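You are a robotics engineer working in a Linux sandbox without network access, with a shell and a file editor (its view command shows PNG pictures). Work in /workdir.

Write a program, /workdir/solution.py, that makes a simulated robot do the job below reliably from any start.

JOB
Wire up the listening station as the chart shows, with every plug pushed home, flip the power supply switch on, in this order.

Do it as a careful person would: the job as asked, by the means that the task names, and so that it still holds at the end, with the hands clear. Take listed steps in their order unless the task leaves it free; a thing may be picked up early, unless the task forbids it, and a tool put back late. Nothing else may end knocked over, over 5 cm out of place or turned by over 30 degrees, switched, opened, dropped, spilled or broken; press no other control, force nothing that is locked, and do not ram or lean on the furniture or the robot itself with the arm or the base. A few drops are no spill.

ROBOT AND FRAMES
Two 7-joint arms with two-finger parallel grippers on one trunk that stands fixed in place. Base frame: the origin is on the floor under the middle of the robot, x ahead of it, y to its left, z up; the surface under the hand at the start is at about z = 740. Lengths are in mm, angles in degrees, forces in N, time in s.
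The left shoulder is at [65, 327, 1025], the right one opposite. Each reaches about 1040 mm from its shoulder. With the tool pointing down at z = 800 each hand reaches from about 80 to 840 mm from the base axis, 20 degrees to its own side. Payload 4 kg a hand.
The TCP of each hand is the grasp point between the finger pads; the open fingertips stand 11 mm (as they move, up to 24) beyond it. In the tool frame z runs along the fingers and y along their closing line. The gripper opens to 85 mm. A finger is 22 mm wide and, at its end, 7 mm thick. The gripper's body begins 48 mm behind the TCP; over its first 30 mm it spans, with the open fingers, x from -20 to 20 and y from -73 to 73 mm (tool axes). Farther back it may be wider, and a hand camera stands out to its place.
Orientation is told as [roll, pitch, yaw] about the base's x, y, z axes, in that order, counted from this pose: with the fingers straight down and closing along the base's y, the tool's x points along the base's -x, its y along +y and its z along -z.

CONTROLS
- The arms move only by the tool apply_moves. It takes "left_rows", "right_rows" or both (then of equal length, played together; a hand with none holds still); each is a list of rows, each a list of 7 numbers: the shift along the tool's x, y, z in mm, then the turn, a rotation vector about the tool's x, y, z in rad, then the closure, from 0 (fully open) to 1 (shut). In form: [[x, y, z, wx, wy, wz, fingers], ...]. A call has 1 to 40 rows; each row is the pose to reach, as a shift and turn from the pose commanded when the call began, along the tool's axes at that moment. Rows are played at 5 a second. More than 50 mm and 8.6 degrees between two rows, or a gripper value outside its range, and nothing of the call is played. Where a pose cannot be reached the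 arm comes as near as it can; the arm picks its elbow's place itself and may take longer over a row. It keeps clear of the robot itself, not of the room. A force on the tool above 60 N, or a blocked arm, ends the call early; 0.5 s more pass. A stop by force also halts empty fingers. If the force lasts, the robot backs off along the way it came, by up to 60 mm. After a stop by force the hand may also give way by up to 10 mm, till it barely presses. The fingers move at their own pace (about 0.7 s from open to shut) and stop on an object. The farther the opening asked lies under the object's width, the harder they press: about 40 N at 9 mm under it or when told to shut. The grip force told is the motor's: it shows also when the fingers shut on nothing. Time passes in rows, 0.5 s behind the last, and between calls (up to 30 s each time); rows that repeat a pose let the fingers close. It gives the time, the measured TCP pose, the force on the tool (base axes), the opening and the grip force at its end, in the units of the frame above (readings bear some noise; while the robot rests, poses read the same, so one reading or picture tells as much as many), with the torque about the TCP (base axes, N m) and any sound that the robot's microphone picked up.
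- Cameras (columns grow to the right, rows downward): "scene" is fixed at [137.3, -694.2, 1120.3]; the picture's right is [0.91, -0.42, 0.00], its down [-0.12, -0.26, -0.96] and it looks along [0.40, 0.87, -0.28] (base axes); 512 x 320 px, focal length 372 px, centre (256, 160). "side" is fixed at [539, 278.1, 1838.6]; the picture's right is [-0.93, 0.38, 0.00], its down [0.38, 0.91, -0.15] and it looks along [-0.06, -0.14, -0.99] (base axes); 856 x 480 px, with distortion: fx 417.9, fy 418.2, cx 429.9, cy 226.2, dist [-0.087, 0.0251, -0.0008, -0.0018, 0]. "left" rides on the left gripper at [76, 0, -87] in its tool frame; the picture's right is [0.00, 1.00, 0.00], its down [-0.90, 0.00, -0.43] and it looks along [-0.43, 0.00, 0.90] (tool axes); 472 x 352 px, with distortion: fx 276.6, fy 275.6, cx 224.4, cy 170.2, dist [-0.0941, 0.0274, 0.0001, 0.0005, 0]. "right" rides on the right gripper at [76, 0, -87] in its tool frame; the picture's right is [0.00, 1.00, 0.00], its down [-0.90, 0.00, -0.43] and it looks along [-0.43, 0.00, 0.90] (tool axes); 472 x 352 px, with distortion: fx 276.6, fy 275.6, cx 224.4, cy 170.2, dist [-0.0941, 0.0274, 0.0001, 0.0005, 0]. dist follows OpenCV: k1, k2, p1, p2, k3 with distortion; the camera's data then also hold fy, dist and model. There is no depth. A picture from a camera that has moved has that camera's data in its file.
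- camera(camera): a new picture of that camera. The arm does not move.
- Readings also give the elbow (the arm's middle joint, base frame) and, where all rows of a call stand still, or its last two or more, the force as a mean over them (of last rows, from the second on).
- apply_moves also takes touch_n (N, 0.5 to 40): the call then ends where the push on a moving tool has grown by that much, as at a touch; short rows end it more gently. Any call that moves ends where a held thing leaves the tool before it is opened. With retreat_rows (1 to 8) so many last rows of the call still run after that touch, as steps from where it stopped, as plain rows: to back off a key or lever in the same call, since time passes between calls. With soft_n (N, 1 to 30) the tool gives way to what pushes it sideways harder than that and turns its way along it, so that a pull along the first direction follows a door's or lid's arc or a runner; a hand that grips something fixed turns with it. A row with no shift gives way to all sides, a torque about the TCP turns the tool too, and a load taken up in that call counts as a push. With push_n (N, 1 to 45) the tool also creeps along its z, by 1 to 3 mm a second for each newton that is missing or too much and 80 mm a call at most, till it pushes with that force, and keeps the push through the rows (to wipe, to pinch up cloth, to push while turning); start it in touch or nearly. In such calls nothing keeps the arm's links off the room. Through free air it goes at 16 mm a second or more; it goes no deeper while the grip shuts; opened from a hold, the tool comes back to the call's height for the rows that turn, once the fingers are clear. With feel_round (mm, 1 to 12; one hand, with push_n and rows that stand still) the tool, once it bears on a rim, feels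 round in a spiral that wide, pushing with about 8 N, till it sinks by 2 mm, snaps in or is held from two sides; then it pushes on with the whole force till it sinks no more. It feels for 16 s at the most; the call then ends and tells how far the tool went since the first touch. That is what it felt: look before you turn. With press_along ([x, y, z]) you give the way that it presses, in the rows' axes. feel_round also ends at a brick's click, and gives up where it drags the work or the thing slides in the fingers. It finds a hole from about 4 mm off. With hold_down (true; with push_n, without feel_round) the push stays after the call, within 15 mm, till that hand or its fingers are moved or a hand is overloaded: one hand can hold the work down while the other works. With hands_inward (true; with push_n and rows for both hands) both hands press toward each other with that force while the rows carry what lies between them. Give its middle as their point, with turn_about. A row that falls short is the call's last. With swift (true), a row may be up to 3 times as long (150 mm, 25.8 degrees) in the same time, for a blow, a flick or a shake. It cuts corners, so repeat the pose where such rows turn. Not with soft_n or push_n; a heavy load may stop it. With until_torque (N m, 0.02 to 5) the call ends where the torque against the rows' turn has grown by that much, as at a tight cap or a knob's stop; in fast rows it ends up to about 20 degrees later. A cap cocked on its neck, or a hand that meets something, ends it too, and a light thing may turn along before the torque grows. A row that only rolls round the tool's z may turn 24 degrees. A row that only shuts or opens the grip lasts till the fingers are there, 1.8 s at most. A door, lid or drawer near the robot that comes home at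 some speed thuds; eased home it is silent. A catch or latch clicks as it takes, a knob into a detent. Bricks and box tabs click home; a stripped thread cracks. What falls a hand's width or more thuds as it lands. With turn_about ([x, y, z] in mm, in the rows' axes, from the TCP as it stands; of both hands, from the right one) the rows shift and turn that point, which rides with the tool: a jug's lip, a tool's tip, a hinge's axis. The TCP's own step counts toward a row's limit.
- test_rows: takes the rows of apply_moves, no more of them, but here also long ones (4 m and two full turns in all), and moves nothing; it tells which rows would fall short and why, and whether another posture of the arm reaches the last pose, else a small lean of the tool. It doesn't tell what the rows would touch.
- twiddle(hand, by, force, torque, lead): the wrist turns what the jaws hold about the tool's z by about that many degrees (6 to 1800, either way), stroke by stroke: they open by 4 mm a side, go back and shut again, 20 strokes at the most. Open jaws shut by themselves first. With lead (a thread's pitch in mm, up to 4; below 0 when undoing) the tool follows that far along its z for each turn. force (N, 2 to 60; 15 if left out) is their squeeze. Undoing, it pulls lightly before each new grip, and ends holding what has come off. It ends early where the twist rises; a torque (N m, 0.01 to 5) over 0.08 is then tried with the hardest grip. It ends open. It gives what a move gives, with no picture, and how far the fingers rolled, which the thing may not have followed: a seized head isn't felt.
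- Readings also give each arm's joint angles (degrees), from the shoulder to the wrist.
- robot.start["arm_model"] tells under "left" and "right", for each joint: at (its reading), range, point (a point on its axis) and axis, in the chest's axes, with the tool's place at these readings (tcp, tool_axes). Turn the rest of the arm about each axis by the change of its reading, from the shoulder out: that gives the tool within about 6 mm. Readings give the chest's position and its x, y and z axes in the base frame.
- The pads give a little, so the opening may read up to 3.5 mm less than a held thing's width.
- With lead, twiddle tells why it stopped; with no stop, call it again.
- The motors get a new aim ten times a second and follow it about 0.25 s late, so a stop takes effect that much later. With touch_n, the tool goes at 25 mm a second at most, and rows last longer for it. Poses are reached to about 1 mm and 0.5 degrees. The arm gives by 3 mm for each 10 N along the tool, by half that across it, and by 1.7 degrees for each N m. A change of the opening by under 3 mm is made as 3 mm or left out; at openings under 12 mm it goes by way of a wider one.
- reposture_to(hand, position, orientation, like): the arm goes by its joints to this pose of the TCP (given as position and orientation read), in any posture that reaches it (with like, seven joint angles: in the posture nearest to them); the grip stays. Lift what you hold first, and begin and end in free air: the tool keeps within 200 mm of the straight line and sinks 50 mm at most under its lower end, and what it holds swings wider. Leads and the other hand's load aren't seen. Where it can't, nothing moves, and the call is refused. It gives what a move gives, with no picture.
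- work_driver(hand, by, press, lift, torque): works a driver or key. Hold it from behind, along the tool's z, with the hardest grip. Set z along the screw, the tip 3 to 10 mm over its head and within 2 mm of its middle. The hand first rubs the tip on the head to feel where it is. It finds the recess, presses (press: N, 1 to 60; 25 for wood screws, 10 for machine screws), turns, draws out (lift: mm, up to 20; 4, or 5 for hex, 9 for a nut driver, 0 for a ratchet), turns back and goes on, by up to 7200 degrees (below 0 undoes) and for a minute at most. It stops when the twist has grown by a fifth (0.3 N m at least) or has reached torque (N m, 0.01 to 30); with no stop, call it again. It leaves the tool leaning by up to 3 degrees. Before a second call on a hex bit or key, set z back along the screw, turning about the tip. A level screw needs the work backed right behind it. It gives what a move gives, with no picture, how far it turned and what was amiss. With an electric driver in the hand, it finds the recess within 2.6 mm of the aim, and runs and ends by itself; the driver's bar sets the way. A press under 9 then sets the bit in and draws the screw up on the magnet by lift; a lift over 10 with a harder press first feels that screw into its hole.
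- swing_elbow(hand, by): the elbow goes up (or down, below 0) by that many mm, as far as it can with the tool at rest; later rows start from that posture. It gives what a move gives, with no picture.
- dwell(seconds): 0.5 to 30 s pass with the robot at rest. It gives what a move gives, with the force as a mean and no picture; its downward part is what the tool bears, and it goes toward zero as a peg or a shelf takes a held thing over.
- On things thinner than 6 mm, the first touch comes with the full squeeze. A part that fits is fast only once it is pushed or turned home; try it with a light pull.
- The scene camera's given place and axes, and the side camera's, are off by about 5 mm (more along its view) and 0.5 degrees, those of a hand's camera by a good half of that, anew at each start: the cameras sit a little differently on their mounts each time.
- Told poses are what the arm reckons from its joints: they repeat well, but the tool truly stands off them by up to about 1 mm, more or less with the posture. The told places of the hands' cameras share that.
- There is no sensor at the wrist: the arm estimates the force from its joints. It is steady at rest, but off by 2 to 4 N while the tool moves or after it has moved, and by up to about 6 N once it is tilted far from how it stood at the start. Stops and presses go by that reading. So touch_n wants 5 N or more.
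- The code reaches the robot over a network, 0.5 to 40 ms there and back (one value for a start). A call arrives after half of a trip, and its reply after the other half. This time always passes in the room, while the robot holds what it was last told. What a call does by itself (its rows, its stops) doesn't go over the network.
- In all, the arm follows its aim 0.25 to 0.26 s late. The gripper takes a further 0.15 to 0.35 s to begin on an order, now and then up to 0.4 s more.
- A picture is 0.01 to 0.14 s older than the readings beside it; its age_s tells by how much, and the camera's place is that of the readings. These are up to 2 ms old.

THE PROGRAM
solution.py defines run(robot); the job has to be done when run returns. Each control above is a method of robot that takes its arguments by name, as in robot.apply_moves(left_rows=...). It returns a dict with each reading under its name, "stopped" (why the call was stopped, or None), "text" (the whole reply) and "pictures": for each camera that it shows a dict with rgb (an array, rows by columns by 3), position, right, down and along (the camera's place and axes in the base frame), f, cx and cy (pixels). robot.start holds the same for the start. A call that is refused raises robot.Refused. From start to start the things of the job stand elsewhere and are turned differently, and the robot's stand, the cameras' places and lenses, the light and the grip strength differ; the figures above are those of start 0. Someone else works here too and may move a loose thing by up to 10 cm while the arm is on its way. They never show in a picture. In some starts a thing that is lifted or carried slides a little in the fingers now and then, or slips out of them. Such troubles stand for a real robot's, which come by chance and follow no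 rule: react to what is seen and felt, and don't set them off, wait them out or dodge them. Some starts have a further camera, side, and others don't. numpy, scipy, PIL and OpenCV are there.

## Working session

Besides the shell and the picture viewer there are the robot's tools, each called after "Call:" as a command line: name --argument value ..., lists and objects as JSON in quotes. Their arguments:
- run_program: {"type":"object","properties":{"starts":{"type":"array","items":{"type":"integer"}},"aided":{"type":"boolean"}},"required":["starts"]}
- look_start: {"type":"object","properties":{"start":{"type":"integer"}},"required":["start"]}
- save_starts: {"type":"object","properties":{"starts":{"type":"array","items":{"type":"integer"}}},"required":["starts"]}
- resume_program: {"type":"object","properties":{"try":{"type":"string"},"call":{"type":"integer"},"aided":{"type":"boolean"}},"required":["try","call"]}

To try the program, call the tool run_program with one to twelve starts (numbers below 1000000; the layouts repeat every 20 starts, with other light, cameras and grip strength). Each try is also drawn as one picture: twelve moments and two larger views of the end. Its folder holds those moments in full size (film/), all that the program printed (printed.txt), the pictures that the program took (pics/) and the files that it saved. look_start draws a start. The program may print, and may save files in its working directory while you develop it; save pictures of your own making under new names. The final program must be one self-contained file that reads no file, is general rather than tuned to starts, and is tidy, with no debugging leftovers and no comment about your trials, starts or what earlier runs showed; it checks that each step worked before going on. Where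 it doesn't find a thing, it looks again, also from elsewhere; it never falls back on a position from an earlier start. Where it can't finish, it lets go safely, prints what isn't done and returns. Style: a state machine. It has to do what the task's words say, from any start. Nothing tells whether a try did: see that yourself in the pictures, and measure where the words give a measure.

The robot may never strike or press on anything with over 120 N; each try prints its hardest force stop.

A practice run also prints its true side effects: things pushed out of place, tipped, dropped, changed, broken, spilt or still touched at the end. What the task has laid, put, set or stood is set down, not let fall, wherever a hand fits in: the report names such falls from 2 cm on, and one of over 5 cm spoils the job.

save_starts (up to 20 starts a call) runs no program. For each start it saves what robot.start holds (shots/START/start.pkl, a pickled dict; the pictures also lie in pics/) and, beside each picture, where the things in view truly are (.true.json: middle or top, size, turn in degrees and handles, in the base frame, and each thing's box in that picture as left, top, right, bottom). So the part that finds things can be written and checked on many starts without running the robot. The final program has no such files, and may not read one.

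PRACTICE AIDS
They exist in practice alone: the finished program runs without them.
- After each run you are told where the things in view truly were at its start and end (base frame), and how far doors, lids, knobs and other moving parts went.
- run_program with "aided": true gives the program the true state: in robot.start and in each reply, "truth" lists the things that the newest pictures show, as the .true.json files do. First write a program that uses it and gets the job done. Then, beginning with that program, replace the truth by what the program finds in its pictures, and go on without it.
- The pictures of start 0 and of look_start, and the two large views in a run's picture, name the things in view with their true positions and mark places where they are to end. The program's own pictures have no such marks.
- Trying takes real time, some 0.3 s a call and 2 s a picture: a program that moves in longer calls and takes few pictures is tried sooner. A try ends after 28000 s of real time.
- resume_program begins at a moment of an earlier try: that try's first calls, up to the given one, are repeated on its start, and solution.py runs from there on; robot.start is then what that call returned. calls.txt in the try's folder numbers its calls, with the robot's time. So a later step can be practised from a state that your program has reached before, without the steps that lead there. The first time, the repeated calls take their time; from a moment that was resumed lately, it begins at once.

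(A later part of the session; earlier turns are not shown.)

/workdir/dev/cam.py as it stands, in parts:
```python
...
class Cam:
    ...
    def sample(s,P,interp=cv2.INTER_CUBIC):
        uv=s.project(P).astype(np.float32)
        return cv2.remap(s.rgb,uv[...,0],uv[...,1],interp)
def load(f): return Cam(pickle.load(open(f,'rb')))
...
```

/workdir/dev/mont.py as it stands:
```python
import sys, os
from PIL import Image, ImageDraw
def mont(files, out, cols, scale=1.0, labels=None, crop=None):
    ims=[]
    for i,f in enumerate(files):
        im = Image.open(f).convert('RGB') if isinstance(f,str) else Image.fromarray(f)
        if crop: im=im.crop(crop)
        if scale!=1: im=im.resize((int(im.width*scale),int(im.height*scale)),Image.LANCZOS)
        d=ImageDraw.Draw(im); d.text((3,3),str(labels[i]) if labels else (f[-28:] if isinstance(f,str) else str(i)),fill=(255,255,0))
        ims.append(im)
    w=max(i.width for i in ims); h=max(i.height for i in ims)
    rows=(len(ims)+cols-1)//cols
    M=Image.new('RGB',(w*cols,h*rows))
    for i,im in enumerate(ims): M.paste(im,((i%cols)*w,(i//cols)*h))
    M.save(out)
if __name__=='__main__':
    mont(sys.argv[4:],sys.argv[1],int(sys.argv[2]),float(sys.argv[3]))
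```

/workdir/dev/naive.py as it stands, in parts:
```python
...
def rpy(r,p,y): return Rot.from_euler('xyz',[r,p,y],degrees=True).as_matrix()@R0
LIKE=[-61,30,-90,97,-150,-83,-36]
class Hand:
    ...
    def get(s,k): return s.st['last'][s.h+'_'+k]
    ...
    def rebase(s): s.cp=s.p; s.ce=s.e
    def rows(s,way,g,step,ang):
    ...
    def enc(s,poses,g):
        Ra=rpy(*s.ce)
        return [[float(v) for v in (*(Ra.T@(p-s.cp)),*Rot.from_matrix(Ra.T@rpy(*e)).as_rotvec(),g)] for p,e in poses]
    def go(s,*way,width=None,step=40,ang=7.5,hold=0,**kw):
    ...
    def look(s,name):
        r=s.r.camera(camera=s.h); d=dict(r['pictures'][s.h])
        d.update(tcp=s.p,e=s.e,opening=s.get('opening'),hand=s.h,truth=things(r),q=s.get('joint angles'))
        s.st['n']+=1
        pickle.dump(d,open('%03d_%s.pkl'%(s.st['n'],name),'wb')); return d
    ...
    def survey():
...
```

View /workdir/dev/m.png

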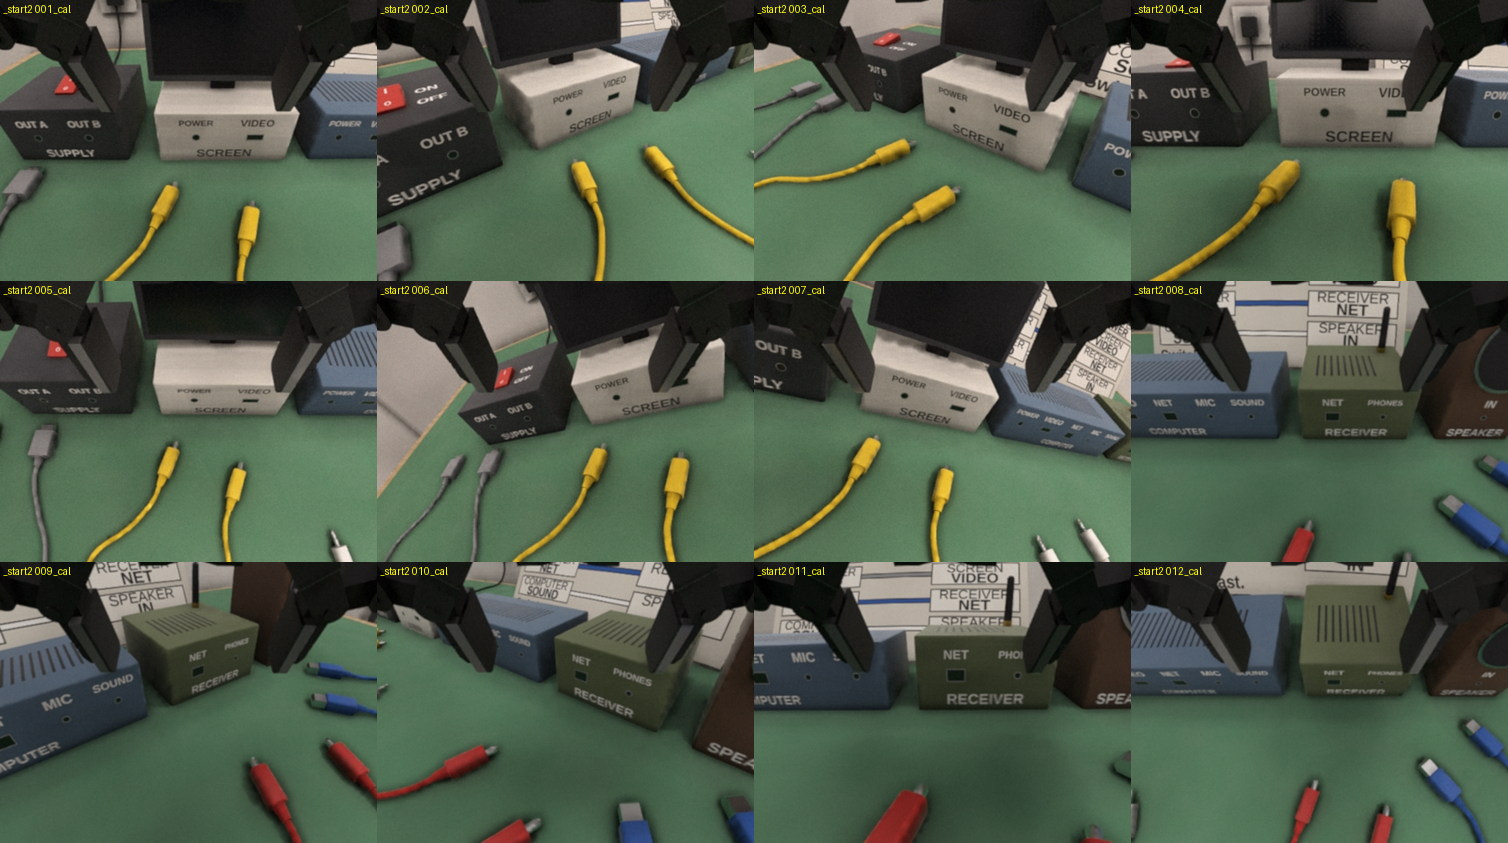

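```bash
cd /workdir; grep -E "plug|inhand|BAD|MOVED|SHORT" runs/006_start9/printed.txt | sed -e 's/ q \[.*//' -e 's/, \[[0-9. ,]*\], \[/ [/' | cut -c1-130 | head -48; python3 - <<'EOF'
import sys,glob,pickle; sys.path.insert(0,'dev')
from cam import *
from PIL import Image, ImageDraw
out=[]
for run,X,Y in [(0,630,435),(9,580,285)]:
    fs=sorted(glob.glob(f'runs/006_start{run}/*survey.pkl'))[:2]
    U,Xx=np.meshgrid(np.arange(280,-950,-1.),np.arange(60,-360,-1.))
    P=np.stack([Xx+X,U+Y,np.full_like(U,742)],-1)
    a,b=[load(f).sample(P) for f in fs]; a[U<-330]=b[U<-330]
    im=Image.fromarray(a); d=ImageDraw.Draw(im)
    for u in range(250,-950,-50): d.line([280-u,0,280-u,6],fill=(255,255,0)); d.text((272-u,8),str(u),fill=(255,255,0))
    for x in range(50,-360,-50): d.line([0,60-x,6,60-x],fill=(255,255,0)); d.text((8,55-x),str(x),fill=(255,255,0))
    out.append(np.array(im))
Image.fromarray(np.vstack(out)).save('dev/m.png')
EOF
```

```text
yellow left plug ([528.0, 27.0, 746.0], 3.0, 90 [740.0, 752.0]) to 26.3 relay False reach 492 424
   F [-0.3, -0.5, -0.1] op 12.1 inhand ([0.2, -0.4, 23.7], 0, 90)
   pre op 12.1 inhand ([0.8, 0.1, 23.4], 0, 90) err [ 0.3 -1.3  0.3] F [0.1, -0.9, 0.6]
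yellow left plug ([520.0, -31.0, 746.0], -52.0, 90 [740.0, 752.0]) to -129.5 relay False reach 503 458
   F [-0.1, 0.2, -0.3] op 12.1 inhand ([1.2, 0.4, 23.8], 0, 90)
   pre op 12.1 inhand ([1.0, -0.5, 24.0], 0, 90) err [ 0.4 -1.   0.9] F [0.8, 0.4, 0.4]
grey left plug ([478.0, 251.0, 745.0], -11.0, 90 [740.0, 751.0]) to -311 relay False reach 341 553
   F [2.3, 2.6, 3.0] op 21.7 inhand ([-3.1, -0.9, 25.2], -2, 90)
   pre op 21.7 inhand ([-3.8, -1.5, 26.7], -3, 90) err [ 0.6 -1.4  1.8] F [1.2, 0.1, 0.0]
grey right plug ([470.0, -29.0, 747.0], -11.0, 85 [739.0, 754.0]) to -311 relay False reach 456 522
   F [2.6, 0.6, 1.1] op 20.8 inhand ([-1.3, -0.3, 22.5], 0, 85)
   pre op 20.8 inhand ([-1.5, -0.0, 22.4], 0, 85) err [0.  0.1 0.3] F [1.3, -0.1, 0.3]
grey left plug ([501.0, 317.0, 745.0], 66.0, 90 [740.0, 751.0]) to -185.7 relay False reach 418 483
   F [-0.2, -1.3, 6.3] op 20.8 inhand ([-1.8, -0.6, 25.1], 0, 90)
   pre op 21.1 inhand ([-1.3, -0.2, 25.5], 1, 90) err [ 0.3 -0.9  1.3] F [0.7, -1.3, -0.1]
grey left plug ([479.0, 83.0, 750.0], -47.0, 84 [739.0, 761.0]) to -185.7 relay False reach 406 483
   F [-0.4, 0.9, 0.6] op 22.0 inhand ([1.1, 0.3, 24.4], 1, 82)
   pre op 22.0 inhand ([0.8, -0.1, 24.7], 1, 82) err [ 0.5 -1.   1. ] F [-0.1, 0.4, -0.6]
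grey left plug ([476.0, 80.0, 749.0], -46.0, 83 [739.0, 760.0]) to -185.7 relay False reach 405 483
   F [-0.8, -0.6, 0.4] op 21.7 inhand ([1.7, 0.6, 23.8], 1, 82)
   pre op 21.7 inhand ([1.4, -0.3, 24.0], 0, 82) err [ 1.2 -0.9  1.5] F [0.7, 0.7, 0.5]
white right plug ([484.0, 113.0, 746.0], 35.0, 88 [740.0, 752.0]) to -664.5 relay False reach 527 427
   F [-0.9, -1.7, 13.4] op 0.0 inhand ([0.6, -2.4, 32.4], -12, 90)
   BAD GRASP
blue right plug ([485.0, -315.0, 746.0], 12.0, 90 [740.0, 753.0]) to -355 relay False reach 341 497
   F [1.6, 0.3, 0.3] op 14.9 inhand ([-4.0, 0.4, 22.0], 0, 90)
   pre op 14.9 inhand ([-3.0, 0.4, 22.5], 0, 90) err [-0.4  0.5 -0. ] F [1.0, 0.0, 1.1]
blue right plug ([501.0, -374.0, 746.0], -68.0, 90 [740.0, 753.0]) to -514 relay False reach 412 436
   F [0.7, 0.8, 1.3] op 14.9 inhand ([-4.0, 0.6, 22.5], 0, 90)
   pre op 15.2 inhand ([-4.5, -0.3, 23.2], 0, 90) err [-1.1  0.3 -0.7] F [1.3, 0.1, 1.8]
red left plug ([518.0, -123.0, 746.0], 5.0, 90 [740.0, 752.0]) to -26.3 relay False reach 593 430
   F [0.2, -0.1, 0.7] op 12.1 inhand ([1.1, -0.4, 24.0], 0, 90)
   pre op 12.1 inhand ([0.3, -0.3, 24.4], 0, 93) err [ 1.6 -1.3  0.1] F [-0.4, -0.1, 0.7]
red left plug ([494.0, -80.0, 750.0], -78.0, 80 [738.0, 762.0]) to -268.7 relay False reach 530 527
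   F [-1.1, 1.1, 0.2] op 12.1 inhand ([4.0, 0.3, 25.0], 0, 81)
   pre op 12.1 inhand ([3.4, -0.5, 24.7], -1, 82) err [ 1.5 -1.7  1.2] F [1.0, 0.7, 0.0]
red left plug ([463.0, 25.0, 748.0], -41.0, 84 [739.0, 757.0]) to -268.7 relay False reach 421 527
   F [-0.1, 0.9, 0.5] op 12.1 inhand ([0.8, -0.4, 20.7], 0, 82)
   pre op 12.1 inhand ([0.7, -0.3, 20.9], 0, 82) err [ 1.9 -2.   1.9] F [-0.3, 0.1, 0.6]
red left plug ([470.0, 17.0, 747.0], -41.0, 86 [739.0, 754.0]) to -268.7 relay False reach 431 527
   F [-0.4, 0.1, 0.1] op 13.6 inhand ([0.4, 1.7, 20.0], 0, 88)
   pre op 13.6 inhand ([0.6, 1.3, 20.0], 0, 88) err [ 2.1 -1.5  2. ] F [-1.0, 0.3, 0.3]
```

View /workdir/dev/m.png

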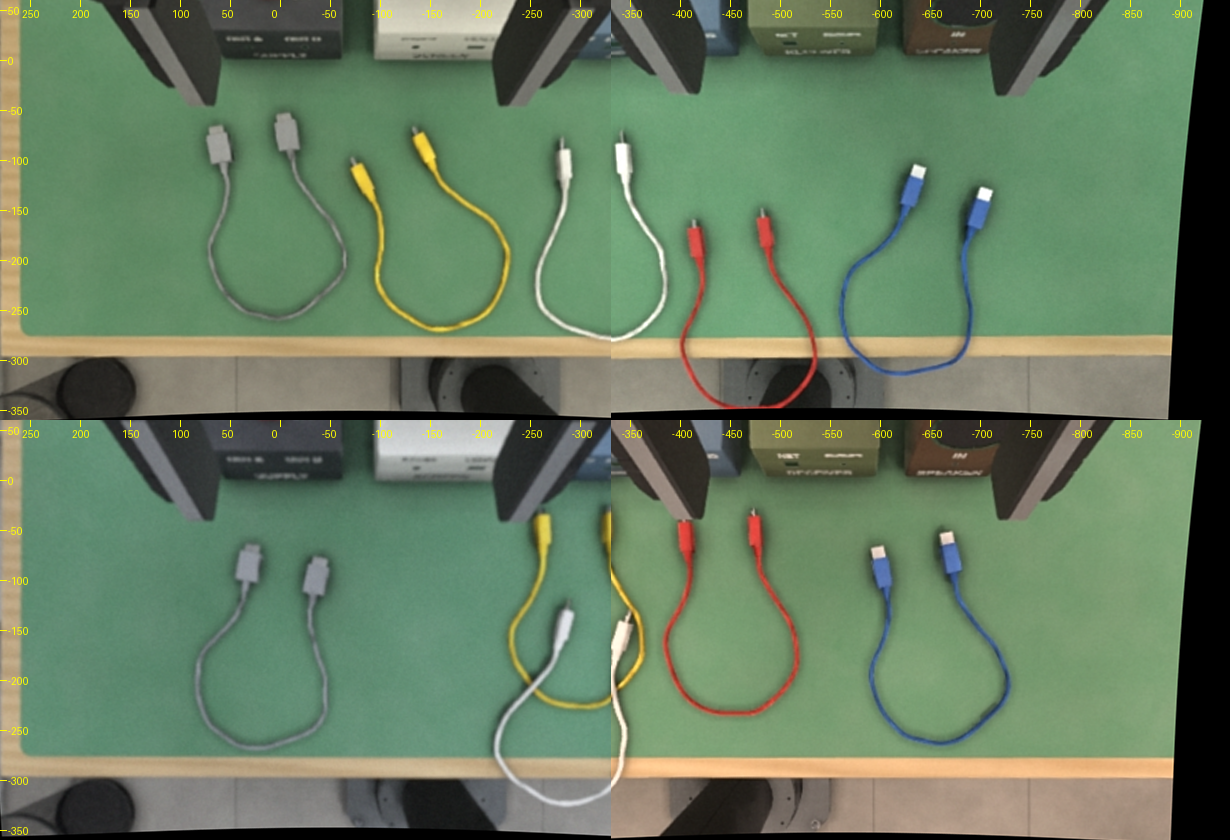

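```bash
cd /workdir; grep -E "push" runs/006_start9/printed.txt | sed -n 3,9p | cut -c1-260; python3 - <<'EOF'
import pickle,sys,glob,numpy as np
sys.path.insert(0,'dev')
from mont import mont
ims=[];lab=[]
for k in [0,1,2]:
    for kind in ['top','hover','open','shut','pre']:
        f=sorted(glob.glob(f'runs/006_start9/*_{kind}_grey.pkl'))[k]
        d=pickle.load(open(f,'rb')); im=d['rgb'][::-1,::-1]
        r0={'top':170,'hover':130}.get(kind,55)
        ims.append(im[r0:r0+150,247-75:247+75].copy()); lab.append(f[-18:-4])
mont(ims,'dev/m.png',5,2.2,labels=lab)
EOF
```

```text
   push False [([-12.0, -1.8, 2.8], -14, ''), ([-11.5, -2.3, 1.6], -20, '')]
   push True [([-8.1, 0.8, 1.1], -5, ''), ([-7.0, 0.5, 1.2], -11, ''), ([-5.2, 0.3, 1.5], -15, ''), ([-1.6, 0.3, 0.9], -16, 'snap')]
   push False [([-10.3, -1.6, 0.7], -11, ''), ([-10.0, -1.9, 0.5], -19, '')]
   push False [([-7.6, -1.8, 0.8], -8, ''), ([-7.4, -2.0, 0.6], -14, ''), ([-7.0, -1.8, 0.5], -20, ''), ([-6.2, -1.6, 0.1], -25, ''), ([-5.3, -1.6, -0.5], -29, ''), ([-4.6, -1.6, -0.7], -34, ''), ([-3.5, -1.8, -1.3], -35, '')]
   push False [([-6.9, -1.5, 1.6], -5, ''), ([-6.6, -1.9, 1.4], -13, ''), ([-6.5, -2.0, 1.5], -20, ''), ([-5.8, -2.0, 0.8], -27, ''), ([-5.3, -2.0, 0.7], -31, ''), ([-4.5, -2.5, 0.2], -31, ''), ([-4.1, -2.6, 0.2], -31, '')]
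   push True [([-10.2, 0.0, -0.2], 0, ''), ([-5.2, 0.1, -0.1], -10, ''), ([-2.2, 0.1, 0.1], -12, ''), ([0.0, 0.4, 0.1], -15, 'snap')]
   push True [([-10.9, -0.7, -0.0], -2, ''), ([-5.5, -0.6, 0.3], -10, ''), ([-1.2, -0.7, 0.3], -11, 'snap')]
```

View /workdir/dev/m.png

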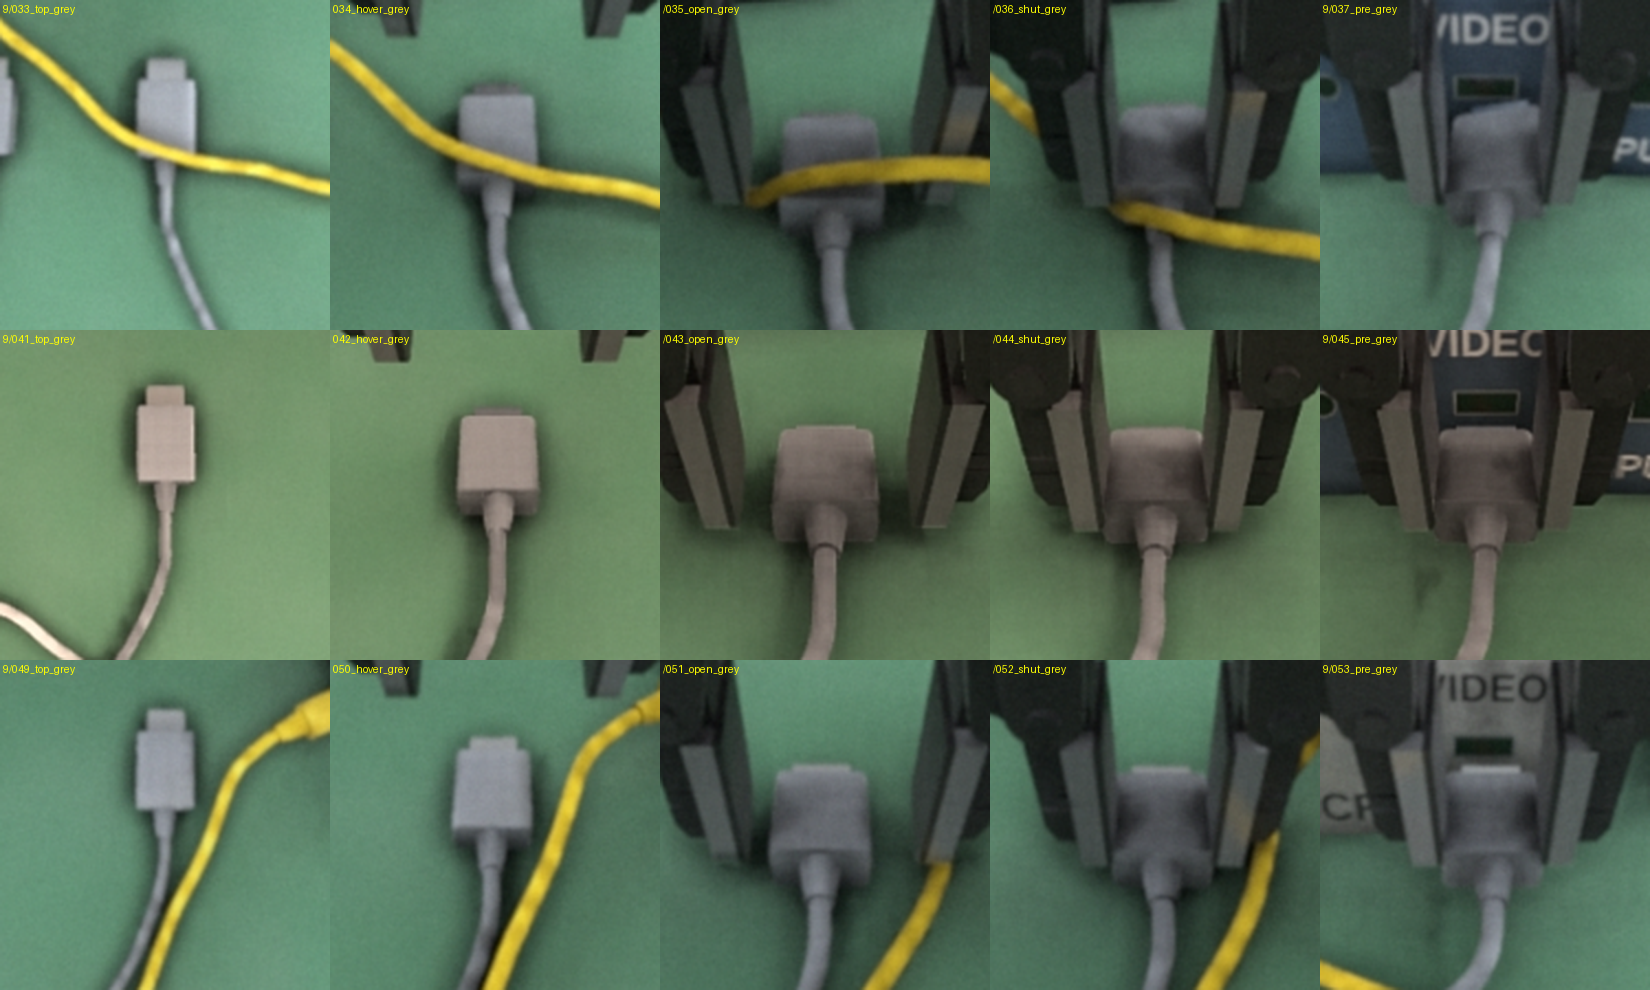

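```bash
cd /workdir; python3 - <<'EOF'
import pickle,glob,numpy as np
for f in sorted(glob.glob('runs/006_start0/0[67]*.pkl'))[3:17]:
    d=pickle.load(open(f,'rb')); print(f[-22:],d['hand'],d['tcp'],d['e'],np.round(d['q']))
EOF
cat > dev/t1.py <<'EOF'
def run(robot):
    st={'last':robot.start,'n':0}
    H=[Hand(robot,'left',st),Hand(robot,'right',st)]
    L,R=H
    base=set(robot.start)
    def extra(r): print('   ',{k:v for k,v in r.items() if k not in base and 'allow' not in k}, r['stopped'], 't',r['time'])
    def show(A): print(A.h,A.p,A.e,np.round(A.get('joint angles')),A.get('wrist_force'))
    for A in (R,L):
        st['last']=robot.reposture_to(hand=A.h,position=[430,A.sg*320,1080],orientation=[0,0,0],like=LIKE); A.rebase(); extra(st['last']); show(A)
    def test(A,*way):
        import time; t=time.time()
        r=robot.test_rows(**{A.h+'_rows':A.enc(A.rows(way,0,300,45),0)}); print('  test',r['text'][:260],round(time.time()-t,2))
    for x,T in [(335,-15),(335,-8),(335,0),(335,8),(400,-15),(300,0),(260,10)]:
        print(x,T); test(L,([x,330,900],[0,T,0]),([x,330,768],[0,T,0]))
    extra(L.go(([335,330,900],[0,-15,0]))); show(L); L.rebase()
    extra(L.go(([335,330,830],[0,0,0]))); show(L); L.rebase()
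    extra(L.go(([450,330,830],[0,-15,0]))); show(L); L.rebase()
    extra(L.go(([400,330,830],[0,-15,0]))); show(L); L.rebase()
    extra(L.go(([430,320,1080],[0,0,0]))); show(L); L.rebase()
    st['last']=robot.reposture_to(hand='left',position=[430,320,1080],orientation=[0,0,0],like=LIKE); L.rebase(); extra(st['last']); show(L)
    st['last']=robot.swing_elbow(hand='left',by=-100); extra(st['last']); show(L)
    R.go(([370,-150,1020],[0,20,0])); show(R)
    test(L,([400,-50,900],[0,-15,0]),([400,-50,800],[0,-15,0]))
    test(L,([400,50,900],[0,-15,0]),([400,50,800],[0,-15,0]))
    extra(L.go(([400,-80,1000],[0,-15,0]))); show(L); L.rebase()
    L.go(([430,320,1080],[0,0,0]))
    # switch
    sw=np.array([522,235,804.]); T=-15; Rm=rpy(0,T,0)
    def at(edge): return np.array(edge)-Rm[:,2]*24-Rm[:,0]*11
    R.go(([400,-400,1050],[0,0,0]))
    L.go((at(sw+[9,0,60]),[0,T,0]),width=0); L.look('sw0')
    L.go((at(sw+[9,0,12]),[0,T,0]),hold=1); L.look('sw1')
    for dz in (8,6,4,2,0,-2,-4,-6,-8,-10,-12):
        r=L.go((at(sw+[9,0,dz]),[0,T,0]),hold=2); print(dz,np.round(L.p-at(sw+[9,0,0]),1),r.get('left_mean force'),r.get('heard'))
    L.go((at(sw+[9,0,40]),[0,T,0])); L.go(([480,235,850],[0,-20,0]),width=85,hold=2); L.look('sw2')
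EOF
sed '/^def run/,$d' dev/naive.py | sed "s/,truth=things(r)//" > solution.py; cat dev/t1.py >> solution.py
```

```text
_start0/063_survey.pkl left [ 520.5  365.1 1020.5] [-0.1 20.1  0. ] [ -26.   48.  -56.   60. -149. -108.  -21.]
_start0/064_survey.pkl right [ 521.5 -136.5 1020.9] [ 0.2 19.8 -0.4] [  -2.   54.  -65.   50. -147. -110.  -46.]
art0/065_top_white.pkl right [542.3 -21.3 885.7] [  0.    9.9 -39.5] [   5.   56.  -53.   66. -147.  -76.  -91.]
t0/066_hover_white.pkl right [508.4   6.4 827.9] [  0.2 -15.2 -39.2] [  24.   52.  -39.   82. -129.  -65. -118.]
rt0/067_open_white.pkl right [508.7   7.  778.4] [  0.2 -15.1 -39.3] [  25.   56.  -36.   84. -126.  -60. -121.]
rt0/068_shut_white.pkl right [510.1   7.5 781.8] [  0.6 -15.2 -39.4] [  25.   56.  -36.   84. -126.  -60. -121.]
_start0/069_survey.pkl left [ 520.3  364.9 1020.4] [ 0.1 20.1  0.2] [ -26.   47.  -55.   60. -150. -108.  -20.]
_start0/070_survey.pkl right [ 521.2 -135.4 1019.9] [ 0.4 19.9 -0.1] [  -2.   54.  -62.   50. -149. -109.  -45.]
tart0/071_top_blue.pkl left [ 527.9 -137.8  894. ] [ -0.2  11.2 -16.9] [  43.   77.  -46.    1. -139. -112.  -28.]
rt0/072_hover_blue.pkl left [ 485.6 -124.7  835.8] [ -0.2 -14.  -16.7] [  29.   54.  -44.   78. -127.  -57.  -69.]
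art0/073_open_blue.pkl left [ 484.5 -125.2  786.5] [ -0.2 -14.1 -16.7] [  30.   58.  -41.   80. -123.  -52.  -72.]
art0/074_shut_blue.pkl left [ 484.3 -125.7  786.8] [ -0.2 -14.1 -16.7] [  30.   58.  -41.   80. -123.  -52.  -72.]
_start0/075_survey.pkl left [ 498.5  431.1 1038.5] [ 0.3 21.1  2.4] [ -34.   45.  -54.   60. -149. -110.  -14.]
_start0/076_survey.pkl right [ 521.9 -136.  1021.4] [ 0.2 20.  -0.3] [  -1.   53.  -60.   50. -150. -110.  -44.]
```

Call:
run_program --starts '[15]' --aided true

```text
start 15: the program ran to its end; ended at 66 s after 40 calls; force stops 0; side effects: none; picture: runs/007_start15/film.png
truly, at the start (base frame, mm): yellow lead middle [301.0, 73.0, 742.0]; yellow plug middle [388.0, 144.0, 746.0], turned -66.0 degrees; yellow plug middle [416.0, 89.0, 746.0], turned -67.0 degrees; red lead middle [272.0, -198.0, 742.0]; red plug middle [387.0, -209.0, 746.0], turned -113.0 degrees; red plug middle [360.0, -272.0, 746.0], turned -113.0 degrees; grey lead middle [298.0, 252.0, 742.0]; grey plug middle [393.0, 316.0, 745.0], turned -73.0 degrees; grey plug middle [413.0, 251.0, 745.0], turned -73.0 degrees; blue lead middle [260.0, -469.0, 743.0]; blue plug middle [341.0, -385.0, 746.0], turned -61.0 degrees; blue plug middle [374.0, -445.0, 746.0], turned -61.0 degrees; white lead middle [259.0, -59.0, 742.0]; white plug middle [371.0, -20.0, 745.0], turned -82.0 degrees; white plug middle [373.0, -87.0, 745.0], turned -90.0 degrees; power supply switch middle [522.0, 235.0, 804.0], turned to -12.0 degrees (shut -12.0, open 12.0)
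truly, at the end (base frame, mm): yellow lead middle [301.0, 73.0, 742.0]; yellow plug middle [388.0, 144.0, 746.0], turned -66.0 degrees; yellow plug middle [416.0, 89.0, 746.0], turned -67.0 degrees; red lead middle [272.0, -198.0, 742.0]; red plug middle [387.0, -209.0, 746.0], turned -113.0 degrees; red plug middle [360.0, -272.0, 746.0], turned -113.0 degrees; grey lead middle [298.0, 252.0, 742.0]; grey plug middle [393.0, 316.0, 745.0], turned -73.0 degrees; grey plug middle [413.0, 251.0, 745.0], turned -73.0 degrees; blue lead middle [260.0, -469.0, 743.0]; blue plug middle [341.0, -385.0, 746.0], turned -61.0 degrees; blue plug middle [374.0, -445.0, 746.0], turned -61.0 degrees; white lead middle [259.0, -59.0, 742.0]; white plug middle [371.0, -20.0, 745.0], turned -82.0 degrees; white plug middle [373.0, -87.0, 745.0], turned -90.0 degrees; power supply switch middle [524.0, 235.0, 804.0], turned to 12.0 degrees (shut -12.0, open 12.0)
truly, parts that move: power supply switch turns from -12 (shut) to 12 (open) degrees: -12 at the start, -12 to 12 on the way, 12 at the end
.06
335 8
  test every row is in reach 0.06
400 -15
  test every row is in reach 0.07
300 0
  test every row is in reach 0.06
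260 10
  test every row is in reach 0.06
    {} None t 31.1
left [333.7 329.2 900.8] [  0.1 -15.    0.2] [ -76.   21.  -93.  140. -132.  -35.  -53.] [1.0, -0.6, 0.3]
    {} None t 32.4
left [336.  331.1 829.8] [-0.1  0.3 -0.2] [ -47.   36.  -65.  133. -128.  -43.  -56.] [0.0, 0.6, -0.2]
    {} None t 33.5
left [450.  330.  829.6] [ -0.4 -14.8   0.3] [ -40.   36.  -55.  128. -110.  -32.  -68.] [-0.3, -2.6, -1.8]
    {} None t 34.4
left [399.4 329.9 830.9] [  0.2 -15.2   0.2] [ -40.   30.  -53.  137. -104.  -26.  -77.] [0.7, -2.2, -1.7]
    {} None t 36.5
left [ 429.3  318.9 1079.4] [ 0.   0.  -0.1] [ -53.   30.  -88.   90. -150.  -89.  -35.] [-0.6, -0.7, -0.4]
    {} None t 37.2
left [ 429.6  319.9 1080. ] [ 0.1  0.  -0.2] [ -53.   30.  -87.   90. -150.  -89.  -34.] [-0.9, -1.8, -0.1]
    {} None t 38.9
left [ 429.8  319.8 1079.8] [ 0.1  0.  -0.1] [ -47.   49. -110.   90. -132. -105.  -56.] [0.3, -0.8, -0.3]
right [ 370.3 -149.5 1020.7] [-0.1 19.7 -0.1] [ -16.   39.  -72.   86. -159.  -93.  -56.] [1.0, 0.6, -0.2]
  test left hand would fall short: row 3 (row 3: the arm would meet the other arm; short by 83.0 mm and 0.0 degrees; another posture of the arm reaches the last pose) 0.23
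  test every row is in reach 0.07
STOP stopped in row 11 (left hand): the arm was blocked (hand on the other arm); the commanded pose is now the measured one
    {'left hand out of reach, approached as far as the arm can': 'row 11 (row 11: the arm would meet the other arm; short by 14.0 mm and 0.0 degrees)', 'stops so far': 1, 'stopped in row 11 (left hand)': 'the arm was blocked (hand on the other arm); the commanded pose is now the measured one'} stopped in row 11 (left hand): the arm was blocked (hand on the other arm); the commanded pose is now the measured one t 43.7
left [ 409.   -22.7 1008.4] [  1.3 -14.9   1.3] [  12.   43.  -78.   87. -123.  -86.  -94.] [-0.8, 6.0, 1.3]
8 [-1.4  5.5 15.1] [1.04, 0.57, -0.13] None
6 [-1.3  5.6 13. ] [0.71, -0.29, 0.7] None
4 [-1.2  5.4 10.9] [-0.97, -1.91, 0.68] None
2 [-1.3  5.5  9. ] [0.98, -0.18, 1.27] None
0 [-1.2  5.4  7. ] [1.51, -1.14, 1.5] None
-2 [-1.3  5.6  5.2] [0.22, 0.22, 0.83] None
-4 [-1.3  5.6  5.2] [-0.61, 0.68, 4.36] None
-6 [-1.3  5.6  5.1] [-1.46, 1.17, 8.23] None
-8 [-1.2  5.6  5. ] [-2.71, 0.55, 12.04] None
-10 [0.7 5.7 1.9] [1.38, -0.07, 11.4] click
-12 [0.7 5.7 1.9] [0.63, 0.57, 15.33] None
```

```bash
cd /workdir; ls; ls dev runs; cat dev/naive.py
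```

```text
dev
pics
runs
shots
solution.py
start0
dev:
ba.py
base.py
cam.py
kin.py
m.png
m_right_a.png
m_scene_a.png
m_scene_b.png
m_side_a.png
mont.py
naive.py
pm.py
t1.py

runs:
002_start0
003_start0
004_start0
005_start8
006_start0
006_start2
006_start9
007_start15
import numpy as np, cv2, pickle
from scipy.spatial.transform import Rotation as Rot
R0=np.diag([-1.,1.,-1.])
def rpy(r,p,y): return Rot.from_euler('xyz',[r,p,y],degrees=True).as_matrix()@R0
LIKE=[-61,30,-90,97,-150,-83,-36]
class Hand:
    def __init__(s,robot,name,st):
        s.r=robot; s.h=name; s.st=st; s.sg=1 if name=='left' else -1; s.grip=0.; s.rebase()
    def get(s,k): return s.st['last'][s.h+'_'+k]
    @property
    def p(s): return np.array(s.get('position'),float)
    @property
    def e(s): return np.array(s.get('orientation'),float)
    def rebase(s): s.cp=s.p; s.ce=s.e
    def rows(s,way,g,step,ang):
        Ra=rpy(*s.ce); p0,e0=s.cp,s.ce; out=[]
        for p,e in way:
            p=np.array(p,float); e=np.array(e,float)
            n=int(max(1,np.ceil(np.linalg.norm(p-p0)/step),np.ceil(np.linalg.norm(e-e0)/ang)))
            for k in range(1,n+1):
                out.append((p0+(p-p0)*k/n,e0+(e-e0)*k/n))
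            p0,e0=p,e
        return out
    def enc(s,poses,g):
        Ra=rpy(*s.ce)
        return [[float(v) for v in (*(Ra.T@(p-s.cp)),*Rot.from_matrix(Ra.T@rpy(*e)).as_rotvec(),g)] for p,e in poses]
    def go(s,*way,width=None,step=40,ang=7.5,hold=0,**kw):
        if width is not None: s.grip=1-width/85
        poses=s.rows(way,s.grip,step,ang); poses+=[poses[-1]]*hold
        for i in range(0,len(poses),40):
            ch=poses[i:i+40]
            r=s.r.apply_moves(**{s.h+'_rows':s.enc(ch,s.grip)},**kw); s.st['last']=r
            if r['stopped']:
                if 'touch_n' in kw:
                    d=ch[-1][0]-s.cp; s.cp=s.cp+np.clip(np.dot(s.p-s.cp,d)/(d@d),0,1)*d
                else: print('STOP',r['stopped']); s.rebase()
                break
            if any('short' in k for k in r): print('SHORT',[(k,r[k]) for k in r if 'short' in k]); s.rebase(); break
            s.cp,s.ce=ch[-1]
        return r
    def look(s,name):
        r=s.r.camera(camera=s.h); d=dict(r['pictures'][s.h])
        d.update(tcp=s.p,e=s.e,opening=s.get('opening'),hand=s.h,truth=things(r),q=s.get('joint angles'))
        s.st['n']+=1
        pickle.dump(d,open('%03d_%s.pkl'%(s.st['n'],name),'wb')); return d
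def things(r): return r['truth'] if isinstance(r['truth'],list) else r['truth']['things']
SOCK=dict(yellow=(26.3,-129.5),red=(-26.3,-268.7),grey=(-185.7,-311),blue=(-355,-514),white=(-435.5,-664.5))
GEO=dict(yellow=(12,12,48,9.5),red=(12,12,48,9.5),grey=(21,11,47,9),blue=(15,13,51,13),white=(11,11,52,14))
def plugs(tt,col): return [t for t in tt if t['name']==col+' plug']
def run(robot):
    st={'last':robot.start,'n':0}
    H=[Hand(robot,'left',st),Hand(robot,'right',st)]
    sw=[t for t in things(robot.start) if 'switch' in t['name']][0]['centre']; X=sw[0]-42; Y=sw[1]
    for A in (H[1],H[0]):
        st['last']=robot.reposture_to(hand=A.h,position=[430,A.sg*320,1080],orientation=[0,0,0],like=LIKE); A.rebase()
    def high(A): return [max(X-110,400),Y-320+A.sg*250,1020],[0,20,0]
    def survey():
        tt={}
        for A in H: A.go(high(A),width=85)
        for A in H:
            for t in A.look('survey')['truth']: tt[(t['name'],tuple(np.round(np.array(t['centre'])/4)))]=t
        out=[]
        for t in tt.values():
            if not any(o['name']==t['name'] and np.linalg.norm(np.subtract(o['centre'],t['centre']))<5 for o in out): out.append(t)
        return out
    def park(A): A.go(([400,A.sg*470,1050],[0,0,0]))
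    T=-15
    def tcp(col,c,yaw,z):
        w,h,l,tip=GEO[col]; d=np.array([np.cos(np.radians(yaw)),np.sin(np.radians(yaw)),0])
        g=np.array([c[0],c[1],z+1.5+11*np.sin(np.radians(-T))])+d*(l/2-tip-15)
        return g-rpy(0,T,yaw)[:,2]*24
    def reach(A,p,yaw):
        w=p-310*rpy(0,T,yaw)[:,2]; return np.linalg.norm(w-[60,A.sg*330,1025])
    def brief(t): return (t['centre'],t['yaw']+90,t['tilt'],t['size'],t['foot_top_z'])
    for A in H:
        B=H[A is H[0]]; park(B)
        y=Y-320+A.sg*190
        for dx,dy,z,e in [(-60,0,850,(0,-25,0)),(-60,40,830,(0,-25,-35)),(-60,-40,830,(0,-25,35)),(-50,0,800,(0,-40,0)),(-40,0,870,(0,0,0)),(-70,0,850,(25,-20,0)),(-70,0,850,(-25,-20,0))]:
            A.go(([X+dx,y+dy,z],e)); A.look('cal')
        A.go(high(A))
    for col in ['yellow','grey','white','blue','red']:
        w,h,l,tip=GEO[col]; free=list(SOCK[col]); n=0
        while free and n<5:
            n+=1
            tt=survey(); P=[t for t in plugs(tt,col) if not (t['centre'][2]>762 and t['centre'][0]>X-25)]
            if not P: print('no plug'); break
            P.sort(key=lambda t:-t['centre'][1])
            if len(free)==2:
                k=0 if np.mean([t['centre'][1] for t in P])<Y+np.mean(free) else -1
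                t=P[k]; u=free[k]
            else: t=P[0]; u=free[0]
            c=np.array(t['centre']); yaw=(t['yaw']+90+180)%360-180
            p=tcp(col,c,yaw,c[2]-h/2 if c[2]>748 else 740); goal=np.array([X+tip-l/2,Y+u,770]); q=tcp(col,goal,0,770-h/2)
            A=min(H,key=lambda A:max(reach(A,p,yaw),reach(A,q,0))); relay=max(reach(A,p,yaw),reach(A,q,0))>725
            if relay:
                A=min(H,key=lambda A:reach(A,p,yaw)); goal=np.array([X-110,-A.sg*60,746]); q=tcp(col,goal,0,740)
            park(H[A is H[0]])
            print(col,A.h,'plug',brief(t),'to',u,'relay',relay,'reach',round(reach(A,p,yaw)),round(reach(A,q,0)))
            e=(0,T,yaw); d=np.array([np.cos(np.radians(yaw)),np.sin(np.radians(yaw)),0])
            A.go((c+[0,0,130]+d*35,(0,10,yaw)),width=w+14); A.look('top_'+col)
            A.go((p+[0,0,50],e)); tt=A.look('hover_'+col)['truth']
            t2=min(plugs(tt,col),key=lambda t:np.linalg.norm(t['centre']-c))
            if np.linalg.norm(t2['centre']-c)>3: print('   MOVED',brief(t2)); A.go((A.cp+[0,0,120],e)); continue
            A.go((p,e),step=25,hold=1); A.look('open_'+col); f=A.get('wrist_force')
            A.go((p,e),width=0,hold=2); tt=A.look('shut_'+col)['truth']
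            def inhand(tt):
                t=min(plugs(tt,col),key=lambda t:np.linalg.norm(t['centre']-A.p)); return np.round(rpy(*A.e).T@(t['centre']-A.p),1).tolist(),round((t['yaw']+90-A.e[2]+180)%360-180),t['tilt']
            print('   F',f,'op',A.get('opening'),'inhand',inhand(tt),'q',np.round(A.get('joint angles')))
            if abs(A.get('opening')-w)>3:
                A.go((p,e),width=w+14,hold=2); A.go((p+[0,0,120],e)); print('   BAD GRASP'); break
            e0=(0,T,0); zc=q[2]+(42 if relay else 13); xm=min(p[0],X-80)
            A.go(([p[0],p[1],zc],e),([xm,p[1],zc],e),([X-80,q[1],zc],e0),step=20,ang=6)
            if relay:
                A.go(([q[0],q[1],zc],e0),(q,e0),step=20); A.go((q,e0),width=w+14,hold=2); A.go((q+[0,0,120],e0)); continue
            pre=q-[tip+12,0,0]
            A.go(([pre[0],q[1],zc],e0),(pre,e0),step=20,hold=1); tt=A.look('pre_'+col)['truth']
            print('   pre op',A.get('opening'),'inhand',inhand(tt),'err',np.round(A.p-pre,1),'F',A.get('wrist_force'),'q',np.round(A.get('joint angles')))
            log=[]; ok=False
            A.go((q-[tip+2,0,0],e0),step=5)
            for dx in (-tip+4,0,4,8,12,16,20):
                r=A.go((q+[dx,0,0],e0),step=3,hold=2); log.append((np.round(A.p-q,1).tolist(),round(r[A.h+'_mean force'][0]),r.get('heard','')))
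                if 'heard' in r: ok=True; break
                if A.p[0]-q[0]<-tip+1.5 and dx>=0: break
            print('   push',ok,log)
            if not ok:
                A.look('fail_'+col); A.go((pre,e0),step=10); A.go((pre+[-80,0,0],e0),(pre+[-80,0,-24],e0),step=20)
                A.go((A.cp,e0),width=w+14,hold=2); A.go((A.cp+[0,0,120],e0)); continue
            A.go((A.p,e0),step=10); A.go((A.cp,e0),width=w+10,hold=2); tt=A.look('in_'+col)['truth']
            print('   in',[brief(t)[:3] for t in plugs(tt,col)])
            A.go((A.cp+[-25,0,90],e0)); free.remove(u)
    survey()
```

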